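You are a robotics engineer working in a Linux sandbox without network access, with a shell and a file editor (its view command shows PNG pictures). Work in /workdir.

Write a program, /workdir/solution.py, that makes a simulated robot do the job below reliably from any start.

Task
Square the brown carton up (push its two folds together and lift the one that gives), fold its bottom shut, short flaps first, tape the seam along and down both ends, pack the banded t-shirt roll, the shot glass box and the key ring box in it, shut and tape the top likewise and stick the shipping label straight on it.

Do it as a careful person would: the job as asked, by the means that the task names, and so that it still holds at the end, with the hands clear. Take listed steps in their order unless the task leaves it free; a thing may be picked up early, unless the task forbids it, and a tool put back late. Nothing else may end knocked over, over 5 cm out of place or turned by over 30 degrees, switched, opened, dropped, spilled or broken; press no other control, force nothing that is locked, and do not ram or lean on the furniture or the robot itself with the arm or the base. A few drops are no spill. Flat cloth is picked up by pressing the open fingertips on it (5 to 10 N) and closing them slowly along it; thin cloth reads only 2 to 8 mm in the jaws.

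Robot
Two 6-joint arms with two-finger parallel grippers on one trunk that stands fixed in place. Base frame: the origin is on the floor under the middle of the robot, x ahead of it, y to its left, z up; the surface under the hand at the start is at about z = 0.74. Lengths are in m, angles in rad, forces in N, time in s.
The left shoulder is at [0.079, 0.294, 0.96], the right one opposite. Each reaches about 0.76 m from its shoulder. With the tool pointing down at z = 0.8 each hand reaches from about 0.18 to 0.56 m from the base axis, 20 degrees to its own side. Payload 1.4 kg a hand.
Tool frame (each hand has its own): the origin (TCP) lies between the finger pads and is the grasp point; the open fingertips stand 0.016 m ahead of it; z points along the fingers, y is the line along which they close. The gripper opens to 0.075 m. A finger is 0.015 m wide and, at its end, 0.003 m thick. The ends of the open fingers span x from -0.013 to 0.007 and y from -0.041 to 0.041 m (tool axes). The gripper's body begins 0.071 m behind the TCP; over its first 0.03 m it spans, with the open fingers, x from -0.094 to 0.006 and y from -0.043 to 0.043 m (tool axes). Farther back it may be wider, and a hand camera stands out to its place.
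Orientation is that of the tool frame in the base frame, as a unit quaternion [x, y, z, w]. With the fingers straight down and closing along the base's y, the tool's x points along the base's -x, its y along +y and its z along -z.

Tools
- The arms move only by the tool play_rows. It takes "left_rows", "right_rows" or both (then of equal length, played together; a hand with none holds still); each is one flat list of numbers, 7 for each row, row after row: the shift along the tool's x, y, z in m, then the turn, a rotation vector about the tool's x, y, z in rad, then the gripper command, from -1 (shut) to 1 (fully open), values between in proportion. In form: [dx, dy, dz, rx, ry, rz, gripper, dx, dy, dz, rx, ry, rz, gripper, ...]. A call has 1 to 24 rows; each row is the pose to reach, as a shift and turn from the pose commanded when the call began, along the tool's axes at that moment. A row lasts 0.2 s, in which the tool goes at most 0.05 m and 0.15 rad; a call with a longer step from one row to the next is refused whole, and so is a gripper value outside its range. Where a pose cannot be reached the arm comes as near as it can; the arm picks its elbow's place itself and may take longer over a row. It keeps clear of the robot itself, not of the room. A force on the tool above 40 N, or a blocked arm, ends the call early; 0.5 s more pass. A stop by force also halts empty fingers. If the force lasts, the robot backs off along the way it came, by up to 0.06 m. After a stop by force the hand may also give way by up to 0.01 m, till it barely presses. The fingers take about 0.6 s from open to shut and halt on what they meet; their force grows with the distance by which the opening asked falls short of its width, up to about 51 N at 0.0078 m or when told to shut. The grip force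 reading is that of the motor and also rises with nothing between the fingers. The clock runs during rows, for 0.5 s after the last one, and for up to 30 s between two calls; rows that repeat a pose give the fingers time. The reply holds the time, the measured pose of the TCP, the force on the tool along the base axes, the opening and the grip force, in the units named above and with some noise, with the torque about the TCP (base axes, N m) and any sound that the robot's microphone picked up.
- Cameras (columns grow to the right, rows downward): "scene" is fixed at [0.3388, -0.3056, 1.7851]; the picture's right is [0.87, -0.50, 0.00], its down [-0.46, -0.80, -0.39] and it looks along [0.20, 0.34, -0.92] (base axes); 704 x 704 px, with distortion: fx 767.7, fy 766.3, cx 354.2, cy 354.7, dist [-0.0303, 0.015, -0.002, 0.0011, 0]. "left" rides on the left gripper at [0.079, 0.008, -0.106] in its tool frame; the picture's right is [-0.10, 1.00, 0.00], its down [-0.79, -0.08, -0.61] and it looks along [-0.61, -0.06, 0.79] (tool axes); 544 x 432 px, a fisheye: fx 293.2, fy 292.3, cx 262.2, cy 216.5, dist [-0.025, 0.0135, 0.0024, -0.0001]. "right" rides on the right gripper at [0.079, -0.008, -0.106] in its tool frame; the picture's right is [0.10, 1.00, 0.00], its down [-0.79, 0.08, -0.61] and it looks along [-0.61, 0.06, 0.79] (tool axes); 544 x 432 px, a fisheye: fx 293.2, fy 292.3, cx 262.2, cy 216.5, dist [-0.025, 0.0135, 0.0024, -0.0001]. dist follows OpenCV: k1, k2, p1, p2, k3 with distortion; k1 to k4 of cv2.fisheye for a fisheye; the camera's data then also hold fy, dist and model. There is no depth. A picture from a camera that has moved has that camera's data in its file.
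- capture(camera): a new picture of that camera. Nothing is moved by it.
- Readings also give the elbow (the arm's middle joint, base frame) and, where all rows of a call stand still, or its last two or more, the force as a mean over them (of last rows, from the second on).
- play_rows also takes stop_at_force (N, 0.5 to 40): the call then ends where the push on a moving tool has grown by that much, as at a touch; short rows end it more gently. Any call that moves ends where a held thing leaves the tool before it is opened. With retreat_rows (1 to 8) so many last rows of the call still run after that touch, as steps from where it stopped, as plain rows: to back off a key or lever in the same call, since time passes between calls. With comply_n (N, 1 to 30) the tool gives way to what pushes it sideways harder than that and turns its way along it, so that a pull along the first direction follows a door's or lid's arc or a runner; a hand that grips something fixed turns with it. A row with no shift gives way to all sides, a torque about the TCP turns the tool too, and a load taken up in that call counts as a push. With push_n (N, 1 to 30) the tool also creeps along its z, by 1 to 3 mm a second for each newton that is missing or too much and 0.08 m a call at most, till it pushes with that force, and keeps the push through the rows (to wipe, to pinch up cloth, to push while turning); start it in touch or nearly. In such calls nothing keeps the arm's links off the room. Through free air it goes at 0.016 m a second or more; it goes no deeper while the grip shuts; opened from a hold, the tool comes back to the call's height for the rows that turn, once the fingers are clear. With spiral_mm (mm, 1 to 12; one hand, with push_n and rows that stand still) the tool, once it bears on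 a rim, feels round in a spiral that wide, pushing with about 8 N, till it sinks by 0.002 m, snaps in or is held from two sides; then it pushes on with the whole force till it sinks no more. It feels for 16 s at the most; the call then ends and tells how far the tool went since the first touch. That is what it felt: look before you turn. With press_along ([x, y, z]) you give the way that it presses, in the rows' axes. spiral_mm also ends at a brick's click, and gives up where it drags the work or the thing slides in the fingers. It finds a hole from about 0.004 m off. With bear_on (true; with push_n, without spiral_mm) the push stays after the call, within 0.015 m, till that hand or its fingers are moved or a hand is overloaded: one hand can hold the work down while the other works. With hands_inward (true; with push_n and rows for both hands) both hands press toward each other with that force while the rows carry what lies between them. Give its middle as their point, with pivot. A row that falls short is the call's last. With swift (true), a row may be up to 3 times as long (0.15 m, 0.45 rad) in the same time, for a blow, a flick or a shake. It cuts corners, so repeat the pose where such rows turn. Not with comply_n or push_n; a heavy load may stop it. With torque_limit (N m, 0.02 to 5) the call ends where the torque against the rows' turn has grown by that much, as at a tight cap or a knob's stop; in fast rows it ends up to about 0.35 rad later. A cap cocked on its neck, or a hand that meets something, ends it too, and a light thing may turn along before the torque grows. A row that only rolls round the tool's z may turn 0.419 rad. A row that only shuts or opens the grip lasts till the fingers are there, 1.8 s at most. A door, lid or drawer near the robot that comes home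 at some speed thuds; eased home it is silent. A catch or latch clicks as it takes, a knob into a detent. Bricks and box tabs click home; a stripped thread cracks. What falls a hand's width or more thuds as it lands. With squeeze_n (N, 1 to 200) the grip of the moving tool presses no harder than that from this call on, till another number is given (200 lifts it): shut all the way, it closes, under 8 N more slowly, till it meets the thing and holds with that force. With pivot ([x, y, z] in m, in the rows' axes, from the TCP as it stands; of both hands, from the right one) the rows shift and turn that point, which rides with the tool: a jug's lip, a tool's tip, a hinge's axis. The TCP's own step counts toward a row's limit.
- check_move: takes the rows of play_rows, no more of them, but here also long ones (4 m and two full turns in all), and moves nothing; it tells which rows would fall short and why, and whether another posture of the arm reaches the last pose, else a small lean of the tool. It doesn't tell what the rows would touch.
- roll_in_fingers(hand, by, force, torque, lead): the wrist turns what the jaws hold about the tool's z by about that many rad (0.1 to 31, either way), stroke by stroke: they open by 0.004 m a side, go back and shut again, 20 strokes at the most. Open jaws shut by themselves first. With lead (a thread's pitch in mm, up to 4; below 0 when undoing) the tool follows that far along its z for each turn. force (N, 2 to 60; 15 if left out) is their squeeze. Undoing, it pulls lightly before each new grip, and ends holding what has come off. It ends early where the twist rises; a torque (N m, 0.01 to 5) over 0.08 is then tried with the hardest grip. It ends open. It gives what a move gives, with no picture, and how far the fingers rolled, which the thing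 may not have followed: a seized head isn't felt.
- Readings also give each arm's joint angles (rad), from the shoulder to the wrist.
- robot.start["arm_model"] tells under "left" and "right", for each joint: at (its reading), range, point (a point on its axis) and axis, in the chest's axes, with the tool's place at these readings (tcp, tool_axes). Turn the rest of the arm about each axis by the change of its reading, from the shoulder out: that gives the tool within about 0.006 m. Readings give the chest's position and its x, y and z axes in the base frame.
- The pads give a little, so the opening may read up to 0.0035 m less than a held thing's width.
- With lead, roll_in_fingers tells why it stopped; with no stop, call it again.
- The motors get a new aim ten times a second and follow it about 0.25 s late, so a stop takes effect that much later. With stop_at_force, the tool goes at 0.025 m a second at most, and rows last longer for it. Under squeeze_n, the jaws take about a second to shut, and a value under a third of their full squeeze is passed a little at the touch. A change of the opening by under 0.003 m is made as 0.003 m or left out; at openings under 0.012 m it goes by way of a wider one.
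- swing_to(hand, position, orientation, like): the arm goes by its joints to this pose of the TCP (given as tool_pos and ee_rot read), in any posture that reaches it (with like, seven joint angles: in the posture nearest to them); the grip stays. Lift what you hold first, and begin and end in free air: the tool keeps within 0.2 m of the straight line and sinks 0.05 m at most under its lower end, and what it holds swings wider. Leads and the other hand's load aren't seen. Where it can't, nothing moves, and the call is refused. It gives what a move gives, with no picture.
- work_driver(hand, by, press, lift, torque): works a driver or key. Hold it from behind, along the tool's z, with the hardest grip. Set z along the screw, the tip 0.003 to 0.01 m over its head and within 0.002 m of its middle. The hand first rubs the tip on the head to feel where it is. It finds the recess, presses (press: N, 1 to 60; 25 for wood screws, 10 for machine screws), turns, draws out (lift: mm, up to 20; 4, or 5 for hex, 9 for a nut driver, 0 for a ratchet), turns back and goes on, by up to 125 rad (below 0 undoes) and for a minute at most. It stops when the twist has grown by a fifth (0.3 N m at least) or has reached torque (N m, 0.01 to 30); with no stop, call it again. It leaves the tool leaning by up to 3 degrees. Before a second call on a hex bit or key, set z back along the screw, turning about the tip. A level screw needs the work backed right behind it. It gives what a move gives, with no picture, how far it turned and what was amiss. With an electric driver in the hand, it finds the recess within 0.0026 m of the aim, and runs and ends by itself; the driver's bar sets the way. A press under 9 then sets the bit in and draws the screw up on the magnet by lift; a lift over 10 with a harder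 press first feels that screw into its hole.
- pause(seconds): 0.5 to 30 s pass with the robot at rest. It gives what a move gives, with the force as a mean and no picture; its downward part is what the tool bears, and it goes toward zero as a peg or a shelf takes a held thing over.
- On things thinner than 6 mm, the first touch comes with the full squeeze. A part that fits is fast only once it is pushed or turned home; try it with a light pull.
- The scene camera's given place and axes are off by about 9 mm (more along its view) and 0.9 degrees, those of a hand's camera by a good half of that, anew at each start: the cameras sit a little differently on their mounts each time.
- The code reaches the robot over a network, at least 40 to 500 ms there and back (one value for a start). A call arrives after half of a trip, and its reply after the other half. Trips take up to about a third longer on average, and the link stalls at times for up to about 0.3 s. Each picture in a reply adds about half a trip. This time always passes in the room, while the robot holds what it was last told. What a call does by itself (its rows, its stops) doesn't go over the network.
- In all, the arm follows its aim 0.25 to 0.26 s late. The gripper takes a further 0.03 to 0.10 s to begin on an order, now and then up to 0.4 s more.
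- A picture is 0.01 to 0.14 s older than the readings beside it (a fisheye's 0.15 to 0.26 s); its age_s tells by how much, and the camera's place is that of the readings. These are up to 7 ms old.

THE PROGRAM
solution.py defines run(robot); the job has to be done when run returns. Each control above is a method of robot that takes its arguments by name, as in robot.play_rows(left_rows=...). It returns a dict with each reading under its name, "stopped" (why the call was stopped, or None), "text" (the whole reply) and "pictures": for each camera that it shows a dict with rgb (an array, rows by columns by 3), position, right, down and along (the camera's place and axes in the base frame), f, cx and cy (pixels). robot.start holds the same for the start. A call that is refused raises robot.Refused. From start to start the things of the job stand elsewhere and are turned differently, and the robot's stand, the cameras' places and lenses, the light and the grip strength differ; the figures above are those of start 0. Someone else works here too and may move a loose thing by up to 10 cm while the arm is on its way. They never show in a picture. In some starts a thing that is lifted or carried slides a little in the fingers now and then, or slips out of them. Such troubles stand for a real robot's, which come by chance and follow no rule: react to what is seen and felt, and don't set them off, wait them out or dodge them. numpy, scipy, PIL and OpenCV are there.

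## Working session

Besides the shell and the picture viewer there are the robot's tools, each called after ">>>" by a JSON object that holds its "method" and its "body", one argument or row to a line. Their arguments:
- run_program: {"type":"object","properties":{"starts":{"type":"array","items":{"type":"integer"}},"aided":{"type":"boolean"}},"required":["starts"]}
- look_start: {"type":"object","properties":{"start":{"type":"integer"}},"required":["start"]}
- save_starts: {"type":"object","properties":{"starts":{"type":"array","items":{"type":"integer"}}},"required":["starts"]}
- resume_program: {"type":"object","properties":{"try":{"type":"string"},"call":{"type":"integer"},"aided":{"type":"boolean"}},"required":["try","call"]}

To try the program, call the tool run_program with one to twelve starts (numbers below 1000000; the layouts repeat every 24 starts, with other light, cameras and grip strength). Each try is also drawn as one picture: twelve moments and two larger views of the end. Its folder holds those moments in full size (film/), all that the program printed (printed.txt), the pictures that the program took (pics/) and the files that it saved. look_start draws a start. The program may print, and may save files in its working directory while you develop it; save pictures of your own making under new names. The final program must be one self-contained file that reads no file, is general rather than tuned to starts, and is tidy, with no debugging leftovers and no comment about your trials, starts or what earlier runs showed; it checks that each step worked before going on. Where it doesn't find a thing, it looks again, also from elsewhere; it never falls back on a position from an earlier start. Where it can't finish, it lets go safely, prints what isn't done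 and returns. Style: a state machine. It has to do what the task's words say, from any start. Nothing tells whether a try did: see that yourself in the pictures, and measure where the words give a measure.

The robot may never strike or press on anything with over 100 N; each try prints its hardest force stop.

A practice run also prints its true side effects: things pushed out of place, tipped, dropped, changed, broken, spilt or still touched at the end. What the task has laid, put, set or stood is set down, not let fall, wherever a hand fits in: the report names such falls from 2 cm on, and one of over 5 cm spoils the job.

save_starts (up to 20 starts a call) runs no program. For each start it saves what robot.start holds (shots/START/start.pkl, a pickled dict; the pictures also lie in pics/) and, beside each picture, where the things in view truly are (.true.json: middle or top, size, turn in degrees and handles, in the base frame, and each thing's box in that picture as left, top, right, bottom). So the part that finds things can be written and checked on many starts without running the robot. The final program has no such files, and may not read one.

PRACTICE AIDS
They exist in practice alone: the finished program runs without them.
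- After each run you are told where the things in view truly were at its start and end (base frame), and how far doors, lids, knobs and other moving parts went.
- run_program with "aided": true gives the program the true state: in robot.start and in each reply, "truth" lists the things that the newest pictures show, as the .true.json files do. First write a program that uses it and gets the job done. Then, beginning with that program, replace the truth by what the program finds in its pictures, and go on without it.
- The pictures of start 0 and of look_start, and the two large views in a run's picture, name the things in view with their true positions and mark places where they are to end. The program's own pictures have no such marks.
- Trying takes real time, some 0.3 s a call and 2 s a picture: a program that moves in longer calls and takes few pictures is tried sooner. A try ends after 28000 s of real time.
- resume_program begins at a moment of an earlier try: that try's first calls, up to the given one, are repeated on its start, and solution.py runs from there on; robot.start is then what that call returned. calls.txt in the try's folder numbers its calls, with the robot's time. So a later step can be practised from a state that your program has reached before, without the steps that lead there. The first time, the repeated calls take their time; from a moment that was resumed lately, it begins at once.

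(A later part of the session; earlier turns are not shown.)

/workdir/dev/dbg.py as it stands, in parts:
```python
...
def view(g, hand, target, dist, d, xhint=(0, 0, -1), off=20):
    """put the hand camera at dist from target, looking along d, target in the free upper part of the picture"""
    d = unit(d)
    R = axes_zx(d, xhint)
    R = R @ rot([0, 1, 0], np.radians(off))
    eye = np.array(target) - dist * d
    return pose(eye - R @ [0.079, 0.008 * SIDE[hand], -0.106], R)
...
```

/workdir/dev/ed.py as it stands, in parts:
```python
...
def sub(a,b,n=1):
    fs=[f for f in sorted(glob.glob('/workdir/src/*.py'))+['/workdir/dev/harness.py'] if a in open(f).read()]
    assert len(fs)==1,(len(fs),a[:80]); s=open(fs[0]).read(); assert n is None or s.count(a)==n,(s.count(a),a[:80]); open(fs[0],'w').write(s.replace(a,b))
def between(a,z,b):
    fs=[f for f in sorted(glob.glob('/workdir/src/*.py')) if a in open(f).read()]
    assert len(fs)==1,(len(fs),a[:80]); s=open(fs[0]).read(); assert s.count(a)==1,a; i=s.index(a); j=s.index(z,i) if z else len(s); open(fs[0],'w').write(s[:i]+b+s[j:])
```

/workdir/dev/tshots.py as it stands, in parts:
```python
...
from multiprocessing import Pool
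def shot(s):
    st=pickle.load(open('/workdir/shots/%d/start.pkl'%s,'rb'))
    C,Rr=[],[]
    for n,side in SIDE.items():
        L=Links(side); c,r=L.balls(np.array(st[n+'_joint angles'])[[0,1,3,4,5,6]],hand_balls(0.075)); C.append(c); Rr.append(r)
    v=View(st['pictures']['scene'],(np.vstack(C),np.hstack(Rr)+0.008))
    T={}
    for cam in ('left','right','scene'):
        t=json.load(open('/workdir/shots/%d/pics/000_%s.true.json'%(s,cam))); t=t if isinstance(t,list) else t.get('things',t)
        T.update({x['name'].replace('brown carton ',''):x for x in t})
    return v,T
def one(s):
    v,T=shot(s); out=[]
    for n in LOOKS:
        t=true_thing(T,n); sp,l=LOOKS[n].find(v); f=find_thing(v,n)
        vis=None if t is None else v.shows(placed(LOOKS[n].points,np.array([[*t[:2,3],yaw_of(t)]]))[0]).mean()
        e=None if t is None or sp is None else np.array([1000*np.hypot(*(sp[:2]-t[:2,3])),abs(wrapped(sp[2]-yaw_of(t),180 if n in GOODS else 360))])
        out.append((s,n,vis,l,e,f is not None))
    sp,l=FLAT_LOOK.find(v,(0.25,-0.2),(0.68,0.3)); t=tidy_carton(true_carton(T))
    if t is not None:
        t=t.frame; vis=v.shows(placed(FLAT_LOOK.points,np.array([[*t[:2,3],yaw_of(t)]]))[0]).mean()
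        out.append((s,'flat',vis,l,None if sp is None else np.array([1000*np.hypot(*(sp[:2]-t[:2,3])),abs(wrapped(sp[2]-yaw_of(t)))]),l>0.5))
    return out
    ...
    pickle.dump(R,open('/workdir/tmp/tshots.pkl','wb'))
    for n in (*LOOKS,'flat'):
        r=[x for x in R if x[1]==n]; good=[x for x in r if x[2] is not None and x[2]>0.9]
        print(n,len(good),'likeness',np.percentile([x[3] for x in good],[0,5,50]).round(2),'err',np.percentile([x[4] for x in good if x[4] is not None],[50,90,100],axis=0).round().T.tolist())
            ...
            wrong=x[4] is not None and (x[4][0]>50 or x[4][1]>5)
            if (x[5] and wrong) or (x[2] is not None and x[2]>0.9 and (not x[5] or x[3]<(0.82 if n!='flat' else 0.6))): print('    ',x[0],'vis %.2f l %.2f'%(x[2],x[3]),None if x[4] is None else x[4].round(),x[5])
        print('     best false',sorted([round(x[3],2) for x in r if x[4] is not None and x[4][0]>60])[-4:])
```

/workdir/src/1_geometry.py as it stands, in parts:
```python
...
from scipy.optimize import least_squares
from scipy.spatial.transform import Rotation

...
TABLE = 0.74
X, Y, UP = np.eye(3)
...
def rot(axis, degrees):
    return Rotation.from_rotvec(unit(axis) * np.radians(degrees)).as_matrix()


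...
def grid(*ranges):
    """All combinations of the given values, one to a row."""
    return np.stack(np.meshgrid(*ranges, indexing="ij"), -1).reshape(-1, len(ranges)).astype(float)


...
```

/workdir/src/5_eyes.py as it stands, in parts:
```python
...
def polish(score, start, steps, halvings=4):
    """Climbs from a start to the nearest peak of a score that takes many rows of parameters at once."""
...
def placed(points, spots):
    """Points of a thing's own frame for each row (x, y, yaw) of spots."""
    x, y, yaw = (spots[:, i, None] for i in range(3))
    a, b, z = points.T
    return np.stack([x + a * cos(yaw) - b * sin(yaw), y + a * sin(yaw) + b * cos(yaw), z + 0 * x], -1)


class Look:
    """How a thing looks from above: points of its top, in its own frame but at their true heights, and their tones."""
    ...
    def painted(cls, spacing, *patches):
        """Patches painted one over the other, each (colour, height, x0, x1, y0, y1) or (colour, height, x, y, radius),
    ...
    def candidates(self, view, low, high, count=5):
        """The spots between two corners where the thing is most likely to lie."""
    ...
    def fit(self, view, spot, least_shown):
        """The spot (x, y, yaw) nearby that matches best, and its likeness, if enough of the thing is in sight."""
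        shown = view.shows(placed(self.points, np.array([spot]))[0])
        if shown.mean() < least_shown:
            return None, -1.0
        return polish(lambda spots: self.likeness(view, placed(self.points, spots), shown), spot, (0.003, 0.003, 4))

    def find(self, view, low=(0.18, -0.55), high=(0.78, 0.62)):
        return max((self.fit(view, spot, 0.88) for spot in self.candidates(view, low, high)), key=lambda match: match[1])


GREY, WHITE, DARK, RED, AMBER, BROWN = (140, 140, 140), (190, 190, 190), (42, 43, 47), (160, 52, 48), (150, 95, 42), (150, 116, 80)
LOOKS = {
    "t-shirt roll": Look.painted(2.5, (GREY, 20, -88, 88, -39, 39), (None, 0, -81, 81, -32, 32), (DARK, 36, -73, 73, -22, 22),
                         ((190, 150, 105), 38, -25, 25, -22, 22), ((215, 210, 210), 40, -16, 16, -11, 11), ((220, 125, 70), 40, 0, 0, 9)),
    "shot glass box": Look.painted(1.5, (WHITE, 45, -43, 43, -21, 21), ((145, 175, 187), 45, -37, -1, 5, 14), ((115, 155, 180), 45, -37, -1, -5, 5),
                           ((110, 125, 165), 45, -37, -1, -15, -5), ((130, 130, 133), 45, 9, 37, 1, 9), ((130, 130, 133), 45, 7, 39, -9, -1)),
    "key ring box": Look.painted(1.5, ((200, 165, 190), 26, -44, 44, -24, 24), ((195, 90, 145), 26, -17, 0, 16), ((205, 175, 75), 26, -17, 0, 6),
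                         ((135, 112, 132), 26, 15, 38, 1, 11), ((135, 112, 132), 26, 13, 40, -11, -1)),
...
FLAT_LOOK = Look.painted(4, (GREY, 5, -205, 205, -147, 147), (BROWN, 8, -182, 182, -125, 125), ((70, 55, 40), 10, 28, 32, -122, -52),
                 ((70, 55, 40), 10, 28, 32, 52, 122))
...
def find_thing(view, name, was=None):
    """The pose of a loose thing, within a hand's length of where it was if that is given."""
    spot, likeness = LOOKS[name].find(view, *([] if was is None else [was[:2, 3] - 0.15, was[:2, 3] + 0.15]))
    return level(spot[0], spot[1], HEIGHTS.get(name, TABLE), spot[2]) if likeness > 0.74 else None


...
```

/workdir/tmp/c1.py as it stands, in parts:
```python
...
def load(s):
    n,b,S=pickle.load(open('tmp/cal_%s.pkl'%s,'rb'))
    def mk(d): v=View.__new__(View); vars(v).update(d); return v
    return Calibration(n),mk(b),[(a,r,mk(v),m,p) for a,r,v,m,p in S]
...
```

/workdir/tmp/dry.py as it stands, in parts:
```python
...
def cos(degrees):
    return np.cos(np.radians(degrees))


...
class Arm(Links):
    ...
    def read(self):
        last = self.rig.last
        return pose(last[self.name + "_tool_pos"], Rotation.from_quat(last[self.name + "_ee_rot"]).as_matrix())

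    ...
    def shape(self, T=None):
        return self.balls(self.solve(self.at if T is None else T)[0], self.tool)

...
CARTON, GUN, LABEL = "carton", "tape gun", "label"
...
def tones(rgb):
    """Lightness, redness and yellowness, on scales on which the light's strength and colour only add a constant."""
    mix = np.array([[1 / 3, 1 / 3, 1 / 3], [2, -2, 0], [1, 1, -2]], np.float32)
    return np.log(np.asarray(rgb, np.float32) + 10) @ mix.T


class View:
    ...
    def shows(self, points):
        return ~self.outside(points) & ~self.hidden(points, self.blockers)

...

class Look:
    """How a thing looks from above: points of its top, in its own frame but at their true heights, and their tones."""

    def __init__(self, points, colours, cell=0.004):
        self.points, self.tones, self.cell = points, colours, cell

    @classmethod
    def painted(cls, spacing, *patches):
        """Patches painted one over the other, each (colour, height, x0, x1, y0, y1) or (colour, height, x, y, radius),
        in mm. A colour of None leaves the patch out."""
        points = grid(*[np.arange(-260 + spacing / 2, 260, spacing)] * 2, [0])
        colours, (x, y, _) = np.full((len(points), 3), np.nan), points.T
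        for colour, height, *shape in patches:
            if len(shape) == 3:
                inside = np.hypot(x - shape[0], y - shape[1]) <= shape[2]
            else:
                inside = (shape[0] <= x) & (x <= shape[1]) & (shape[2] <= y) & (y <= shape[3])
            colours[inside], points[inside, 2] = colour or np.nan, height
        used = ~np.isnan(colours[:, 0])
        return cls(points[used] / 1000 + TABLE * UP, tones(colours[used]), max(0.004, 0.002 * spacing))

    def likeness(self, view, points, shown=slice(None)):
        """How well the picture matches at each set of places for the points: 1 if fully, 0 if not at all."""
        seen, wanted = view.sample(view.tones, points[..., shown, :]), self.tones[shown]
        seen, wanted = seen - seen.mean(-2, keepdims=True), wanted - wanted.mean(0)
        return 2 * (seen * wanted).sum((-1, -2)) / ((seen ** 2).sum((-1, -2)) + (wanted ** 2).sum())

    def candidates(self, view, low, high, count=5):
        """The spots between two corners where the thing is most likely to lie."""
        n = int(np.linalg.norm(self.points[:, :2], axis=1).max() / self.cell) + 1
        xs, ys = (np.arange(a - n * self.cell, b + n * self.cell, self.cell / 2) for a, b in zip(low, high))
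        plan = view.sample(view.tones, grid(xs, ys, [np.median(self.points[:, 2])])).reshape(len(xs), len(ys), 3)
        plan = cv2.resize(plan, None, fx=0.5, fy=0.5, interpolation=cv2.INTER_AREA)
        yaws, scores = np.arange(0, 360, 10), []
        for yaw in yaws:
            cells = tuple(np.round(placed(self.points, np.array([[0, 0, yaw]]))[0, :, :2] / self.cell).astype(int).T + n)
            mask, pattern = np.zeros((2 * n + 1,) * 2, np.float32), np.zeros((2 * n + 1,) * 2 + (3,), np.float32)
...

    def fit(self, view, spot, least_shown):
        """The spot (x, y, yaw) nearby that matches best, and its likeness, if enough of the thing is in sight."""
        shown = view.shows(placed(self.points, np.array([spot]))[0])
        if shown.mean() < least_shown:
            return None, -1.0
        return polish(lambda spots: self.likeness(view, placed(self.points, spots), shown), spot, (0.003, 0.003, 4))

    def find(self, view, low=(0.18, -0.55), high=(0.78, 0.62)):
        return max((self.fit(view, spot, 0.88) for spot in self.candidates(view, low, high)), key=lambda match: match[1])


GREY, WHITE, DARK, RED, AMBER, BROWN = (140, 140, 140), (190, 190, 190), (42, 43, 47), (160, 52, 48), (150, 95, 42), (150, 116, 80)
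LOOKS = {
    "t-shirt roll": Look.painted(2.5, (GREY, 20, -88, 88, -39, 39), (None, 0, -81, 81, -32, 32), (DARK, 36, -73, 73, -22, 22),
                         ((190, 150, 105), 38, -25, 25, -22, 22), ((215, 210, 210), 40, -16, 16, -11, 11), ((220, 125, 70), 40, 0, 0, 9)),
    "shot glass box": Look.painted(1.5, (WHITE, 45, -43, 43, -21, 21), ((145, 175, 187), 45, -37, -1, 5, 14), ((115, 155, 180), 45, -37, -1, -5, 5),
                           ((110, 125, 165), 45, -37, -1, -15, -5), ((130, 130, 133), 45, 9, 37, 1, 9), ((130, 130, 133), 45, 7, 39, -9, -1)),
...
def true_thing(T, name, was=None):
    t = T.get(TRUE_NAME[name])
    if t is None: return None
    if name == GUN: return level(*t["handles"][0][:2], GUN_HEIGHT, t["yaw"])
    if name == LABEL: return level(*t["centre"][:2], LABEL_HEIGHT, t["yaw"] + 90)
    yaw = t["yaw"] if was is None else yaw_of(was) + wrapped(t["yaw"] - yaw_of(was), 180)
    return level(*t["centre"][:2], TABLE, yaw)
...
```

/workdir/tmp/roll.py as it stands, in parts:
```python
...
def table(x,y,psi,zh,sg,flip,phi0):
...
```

View /workdir/tmp/a.png

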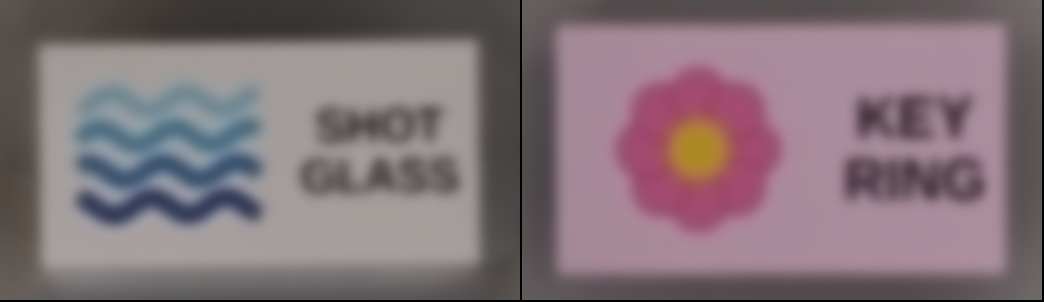

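```bash
cd /workdir; cat > tmp/e.py <<'E'
exec(open('/workdir/dev/ed.py').read())
sub('''        return polish(lambda spots: self.likeness(view, placed(self.points, spots), shown), spot, (0.003, 0.003, 4))

    def find(self, view, low=(0.18, -0.55), high=(0.78, 0.62)):
        return max((self.fit(view, spot, 0.88) for spot in self.candidates(view, low, high)), key=lambda match: match[1])
''','''        steps = self.cell * np.array([1, 1, np.degrees(1 / np.linalg.norm(self.points[:, :2], axis=1).mean())])
        return polish(lambda spots: self.likeness(view, placed(self.points, spots), shown), spot, steps, 5)

    def find(self, view, low=(0.18, -0.55), high=(0.78, 0.62), least_shown=0.88):
        return max((self.fit(view, spot, least_shown) for spot in self.candidates(view, low, high)), key=lambda match: match[1])
''')
between('''    "shot glass box": Look.painted(1.5,''','''    "key ring box": Look.painted''','''    "shot glass box": Look.painted(1.5, (WHITE, 45, -43, 43, -21, 21), ((125, 125, 128), 45, 11, 36, 1, 9), ((120, 120, 123), 45, 8, 40, -9, -2),
                           *[(blue, 45, x, 10.4 - 7.2 * k + 1.7 * cos(24 * (x + 30 + 2.4 * k)), 2) for x in range(-35, -1) for k, blue in enumerate(BLUES)]),
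''')
sub('''LOOKS = {
''','''BLUES = (135, 163, 175), (100, 140, 165), (80, 110, 150), (70, 80, 120)
LOOKS = {
''')
sub('''    spot, likeness = LOOKS[name].find(view, *([] if was is None else [was[:2, 3] - 0.15, was[:2, 3] + 0.15]))
''','''    corners = [] if was is None else [was[:2, 3] - 0.15, was[:2, 3] + 0.15]
    spot, likeness = LOOKS[name].find(view, *corners, least_shown=0.55 if name == GUN else 0.88)
''')
E
cat dev/ed.py; python3 tmp/e.py; sed -n '/^LOOKS/,/^FLAT_LOOK/p' src/5_eyes.py | cut -c1-100
python3 - <<'E'
s=open('/workdir/dev/tshots.py').read()
s=s.replace("""    T={}
    for cam in ('left','right','scene'):
        t=json.load(open('/workdir/shots/%d/pics/000_%s.true.json'%(s,cam))); t=t if isinstance(t,list) else t.get('things',t)
        T.update({x['name'].replace('brown carton ',''):x for x in t})
    return v,T""","    return v,pickle.load(open('/workdir/dev/layouts.pkl','rb'))[s%24]")
s=s.replace("for n in LOOKS:\n        t=true_thing(T,n); sp,l=LOOKS[n].find(v); f=find_thing(v,n)","for n in ONLY:\n        if n=='flat': continue\n        t=true_thing(T,n); sp,l=LOOKS[n].find(v,least_shown=0.55 if n==GUN else 0.88); f=True if l>0.74 else None")
s=s.replace("def shot(s):","ONLY=[n for n in (*LOOKS,'flat') if n[:2] in os.environ.get('ONLY','t- sh ke ta la fl')]\ndef shot(s):")
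s=s.replace("    sp,l=FLAT_LOOK","    if 'flat' not in ONLY: return out\n    sp,l=FLAT_LOOK").replace("for n in (*LOOKS,'flat'):\n        r=","for n in ONLY:\n        r=")
s=s.replace("good=[x for x in r if x[2] is not None and x[2]>0.9]","least=0.6 if n==GUN else 0.9; good=[x for x in r if x[2] is not None and x[2]>least]").replace("x[2]>0.9 and","x[2]>least and")
open('/workdir/dev/tshots.py','w').write(s)
E
time OMP_NUM_THREADS=1 OPENBLAS_NUM_THREADS=1 ONLY="sh ta" python3 dev/tshots.py
```

```text
import glob
def sub(a,b,n=1):
    fs=[f for f in sorted(glob.glob('/workdir/src/*.py'))+['/workdir/dev/harness.py'] if a in open(f).read()]
    assert len(fs)==1,(len(fs),a[:80]); s=open(fs[0]).read(); assert n is None or s.count(a)==n,(s.count(a),a[:80]); open(fs[0],'w').write(s.replace(a,b))
def between(a,z,b):
    fs=[f for f in sorted(glob.glob('/workdir/src/*.py')) if a in open(f).read()]
    assert len(fs)==1,(len(fs),a[:80]); s=open(fs[0]).read(); assert s.count(a)==1,a; i=s.index(a); j=s.index(z,i) if z else len(s); open(fs[0],'w').write(s[:i]+b+s[j:])
LOOKS = {
    "t-shirt roll": Look.painted(2.5, (GREY, 20, -88, 88, -39, 39), (None, 0, -81, 81, -32, 32), (DA
                         ((190, 150, 105), 38, -25, 25, -22, 22), ((215, 210, 210), 40, -16, 16, -11
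    "shot glass box": Look.painted(1.5, (WHITE, 45, -43, 43, -21, 21), ((125, 125, 128), 45, 11, 36,
                           *[(blue, 45, x, 10.4 - 7.2 * k + 1.7 * cos(24 * (x + 30 + 2.4 * k)), 2) f
    "key ring box": Look.painted(1.5, ((200, 165, 190), 26, -44, 44, -24, 24), ((195, 90, 145), 26, 
                         ((135, 112, 132), 26, 15, 38, 1, 11), ((135, 112, 132), 26, 13, 40, -11, -1
    GUN: Look.painted(3, (GREY, 25, -75, 55, -33, 33), (None, 0, -68, 60, -22, 22), (RED, 44, -58, 5
              (RED, 55, 127, 27, 37), (DARK, 56, 234, -33, 10)),
    LABEL: Look.painted(2, (DARK, 75, -30, 80, -56, 56), (WHITE, 75, -57, 57, -38, 38), ((115, 115, 
                ((155, 155, 155), 75, 10, 50, -15, 33))}
FLAT_LOOK = Look.painted(4, (GREY, 5, -205, 205, -147, 147), (BROWN, 8, -182, 182, -125, 125), ((70,
shot glass box 75 likeness [0.61 0.71 0.84] err [[12.0, 23.0, 30.0], [0.0, 1.0, 2.0]]
     4 vis 1.00 l 0.80 [10.  0.] True
     12 vis 1.00 l 0.71 [12.  0.] False
     34 vis 1.00 l 0.81 [9. 0.] True
     36 vis 1.00 l 0.79 [8. 0.] True
     39 vis 1.00 l 0.79 [15.  0.] True
     71 vis 1.00 l 0.76 [4. 1.] True
     200 vis 1.00 l 0.74 [30.  1.] True
     205 vis 1.00 l 0.76 [18.  0.] True
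     208 vis 1.00 l 0.79 [6. 0.] True
     210 vis 1.00 l 0.61 [18.  2.] False
     212 vis 1.00 l 0.81 [10.  0.] True
     216 vis 1.00 l 0.74 [4. 2.] False
     219 vis 1.00 l 0.72 [12.  0.] False
     220 vis 0.96 l 0.79 [3. 0.] True
     222 vis 1.00 l 0.70 [14.  1.] False
     228 vis 1.00 l 0.80 [7. 1.] True
     237 vis 1.00 l 0.76 [4. 0.] True
     238 vis 1.00 l 0.74 [16.  0.] False
     242 vis 1.00 l 0.80 [23.  1.] True
     244 vis 1.00 l 0.79 [8. 1.] True
     245 vis 1.00 l 0.79 [6. 1.] True
     246 vis 1.00 l 0.69 [30.  2.] False
     247 vis 1.00 l 0.64 [18.  1.] False
     254 vis 1.00 l 0.79 [5. 0.] True
     256 vis 1.00 l 0.78 [17.  1.] True
     best false [0.39, 0.41, 0.48, 0.51]
tape gun 88 likeness [0.59 0.72 0.95] err [[15.0, 34.0, 235.0], [1.0, 6.0, 131.0]]
     8 vis 0.73 l 0.90 [66. 27.] True
     9 vis 0.82 l 0.74 [37. 20.] True
     11 vis 0.80 l 0.79 [25.  2.] True
     13 vis 0.82 l 0.72 [113.  50.] False
     19 vis 0.77 l 0.75 [87. 39.] True
     23 vis 0.67 l 0.91 [118.  43.] True
     31 vis 0.79 l 0.70 [203. 104.] False
     71 vis 0.81 l 0.78 [6. 2.] True
     210 vis 0.64 l 0.72 [18.  5.] False
     218 vis 1.00 l 0.72 [40.  7.] False
     223 vis 0.69 l 0.59 [82. 25.] False
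     232 vis 0.93 l 0.82 [29.  0.] True
     245 vis 0.70 l 0.68 [235. 131.] False
     best false [0.72, 0.75, 0.9, 0.91]
real	0m51.397s
user	1m36.331s
sys	0m1.561s
```

```bash
cd /workdir; cat > tmp/e.py <<'E'
exec(open('/workdir/dev/ed.py').read())
between('''class Look:''','''    def likeness(self, view, points''','''class Look:
    """How a thing looks from above: points of its top, in its own frame but at their true heights, and their tones.
    Points that stand for the table around it also have the direction that leads away from it."""

    def __init__(self, points, colours, cell=0.004, outward=None):
        self.points, self.tones, self.cell, self.outward = points, colours, cell, outward

    @classmethod
    def painted(cls, spacing, *patches):
        """Patches painted one over the other, each (colour, height, x0, x1, y0, y1) or (colour, height, x, y, radius),
        in mm. A colour of None leaves the patch out, and TABLE_GREY stands for the table."""
        ticks = np.arange(-260 + spacing / 2, 260, spacing)
        points = grid(ticks, ticks, [0])
        colours, (x, y, _) = np.zeros((len(points), 4)), points.T
        for colour, height, *shape in patches:
            if len(shape) == 3:
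                inside = np.hypot(x - shape[0], y - shape[1]) <= shape[2]
            else:
                inside = (shape[0] <= x) & (x <= shape[1]) & (shape[2] <= y) & (y <= shape[3])
            colours[inside], points[inside, 2] = (*colour, 1) if colour else 0, height
        used = colours[:, 3] > 0
        soft = cv2.GaussianBlur(colours.reshape(len(ticks), -1, 4), (0, 0), 1.1 / spacing).reshape(-1, 4)[used]
        points, on_thing = points[used] / 1000, (colours[used, :3] != TABLE_GREY).any(1)
        flat = points * [1, 1, 0]
        outward = flat - flat[on_thing][KDTree(flat[on_thing]).query(flat)[1]]
        return cls(points + TABLE * UP, tones(soft[:, :3] / soft[:, 3:]), max(0.004, 0.002 * spacing),
                   outward / (np.linalg.norm(outward, axis=1, keepdims=True) + 1e-9))

''')
between('''    def fit(self, view, spot, least_shown):''','''GREY, WHITE''','''    def fit(self, view, spot, least_shown):
        """The spot (x, y, yaw) nearby that matches best, and its likeness, if enough of the thing's middle is in sight."""
        ray = rot(UP, -spot[2]) @ (view.eye - [*spot[:2], TABLE])
        past_sides = np.abs(self.outward @ ray / ray[2]) * (self.points[:, 2] - TABLE)
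        points, radii = self.points + self.outward * past_sides[:, None], np.linalg.norm(self.points[:, :2], axis=1)
        shown = view.shows(placed(points, np.array([spot]))[0])
        if min(shown[radii < 0.075].mean(), shown.mean() + 0.3) < least_shown:
            return None, -1.0
        steps = self.cell * np.array([1, 1, np.degrees(1 / radii.mean())])
        return polish(lambda spots: self.likeness(view, placed(points, spots), shown), spot, steps, 5)

    def find(self, view, low=(0.18, -0.55), high=(0.78, 0.62)):
        return max((self.fit(view, spot, 0.88) for spot in self.candidates(view, low, high)), key=lambda match: match[1])


''')
sub('''    corners = [] if was is None else [was[:2, 3] - 0.15, was[:2, 3] + 0.15]
    spot, likeness = LOOKS[name].find(view, *corners, least_shown=0.55 if name == GUN else 0.88)
''','''    spot, likeness = LOOKS[name].find(view, *([] if was is None else [was[:2, 3] - 0.15, was[:2, 3] + 0.15]))
''')
sub('GREY, WHITE, DARK','TABLE_GREY, WHITE, DARK')
sub('(GREY, ','(TABLE_GREY, ',None)
sub('BLUES = (135, 163, 175), (100, 140, 165), (80, 110, 150), (70, 80, 120)','BLUES = (125, 160, 175), (85, 132, 162), (62, 98, 145), (50, 62, 108)')
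E
python3 tmp/e.py; head -20 src/1_geometry.py; sed -i 's/^from scipy.spatial.transform import/from scipy.spatial import KDTree\n&/' src/1_geometry.py; sed -i 's/,least_shown=0.55 if n==GUN else 0.88//' dev/tshots.py; time OMP_NUM_THREADS=1 OPENBLAS_NUM_THREADS=1 python3 dev/tshots.py
```

```text
"""Squares up a flat carton, tapes its bottom, packs three goods, tapes its top and sticks the label on.

The file reads from the bottom up: `Job` is the state machine, `Eyes` finds things in pictures, `Rig` moves the
arms, and the rest is geometry. Lengths are in m and forces in N; angles are in degrees except for joints.
"""
import itertools
import re
from collections import Counter, namedtuple
from contextlib import suppress
from dataclasses import dataclass, replace

import cv2
import numpy as np
from scipy.optimize import least_squares
from scipy.spatial.transform import Rotation


class Trouble(Exception):
    """A step did not go as it should."""

t-shirt roll 20 likeness [0.86 0.87 0.91] err [[11.0, 19.0, 31.0], [1.0, 1.0, 3.0]]
     best false [0.59, 0.6, 0.61, 0.63]
shot glass box 75 likeness [0.73 0.82 0.93] err [[12.0, 23.0, 30.0], [0.0, 1.0, 2.0]]
     210 vis 1.00 l 0.73 [18.  2.] False
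     222 vis 1.00 l 0.81 [14.  1.] True
     246 vis 1.00 l 0.80 [30.  2.] True
     247 vis 1.00 l 0.77 [18.  0.] True
     best false [0.46, 0.47, 0.52, 0.6]
key ring box 68 likeness [0.45 0.91 0.95] err [[13.0, 24.0, 566.0], [0.0, 1.0, 74.0]]
     4 vis 0.90 l 0.92 [28.  7.] True
     255 vis 0.98 l 0.45 [566.  74.] False
     best false [0.47, 0.47, 0.47, 0.48]
tape gun 88 likeness [0.61 0.64 0.96] err [[20.0, 230.0, 253.0], [1.0, 133.0, 135.0]]
     8 vis 0.73 l 0.65 [234. 130.] False
     9 vis 0.82 l 0.71 [240. 134.] False
     11 vis 0.80 l 0.70 [253. 135.] False
     13 vis 0.82 l 0.64 [217. 107.] False
     19 vis 0.77 l 0.63 [58. 23.] False
     21 vis 0.61 l 0.64 [180.  88.] False
     22 vis 0.62 l 0.71 [230. 133.] False
     23 vis 0.67 l 0.70 [213. 116.] False
     31 vis 0.79 l 0.71 [248. 132.] False
     63 vis 0.83 l 0.64 [221. 111.] False
     71 vis 0.81 l 0.72 [239. 133.] False
     200 vis 0.63 l 0.65 [208.  91.] False
     207 vis 0.94 l 0.69 [229. 134.] False
     210 vis 0.64 l 0.95 [21.  5.] True
     213 vis 0.78 l 0.71 [229. 134.] False
     214 vis 0.75 l 0.71 [226. 135.] False
     215 vis 0.81 l 0.71 [227. 134.] False
     221 vis 0.95 l 0.69 [219. 133.] False
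     223 vis 0.69 l 0.61 [222. 133.] False
     225 vis 0.69 l 0.71 [229. 133.] False
     227 vis 0.62 l 0.64 [192.  84.] False
     236 vis 0.88 l 0.71 [237. 132.] False
     237 vis 0.85 l 0.65 [218. 119.] False
     239 vis 0.66 l 0.66 [227. 104.] False
     245 vis 0.70 l 0.72 [236. 133.] False
     248 vis 0.76 l 0.65 [222. 112.] False
     254 vis 0.93 l 0.66 [161.  81.] False
     259 vis 0.67 l 0.64 [243. 115.] False
     best false [0.71, 0.71, 0.72, 0.72]
label 86 likeness [0.88 0.92 0.95] err [[13.0, 25.0, 40.0], [0.0, 1.0, 2.0]]
     best false [0.67]
flat 51 likeness [0.61 0.67 0.73] err [[13.0, 22.0, 31.0], [0.0, 1.0, 180.0]]
     7 vis 0.61 l 0.75 [ 24. 179.] True
     28 vis 0.95 l 0.72 [ 28. 179.] True
     223 vis 0.68 l 0.78 [ 28. 178.] True
     240 vis 0.92 l 0.71 [ 10. 180.] True
     252 vis 0.61 l 0.61 [ 73. 179.] True
     best false [0.41, 0.49, 0.61]
real	3m44.322s
user	6m13.412s
sys	0m53.384s
```

```bash
cd /workdir; wc -l src/*
```

```text
   139 src/1_geometry.py
   360 src/2_arms.py
    94 src/3_things.py
    74 src/4_camera.py
   189 src/5_eyes.py
   201 src/5_eyes_carton.py
   128 src/6_calibration.py
   188 src/7_bench.py
   800 src/8_job.py
  2173 total
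```

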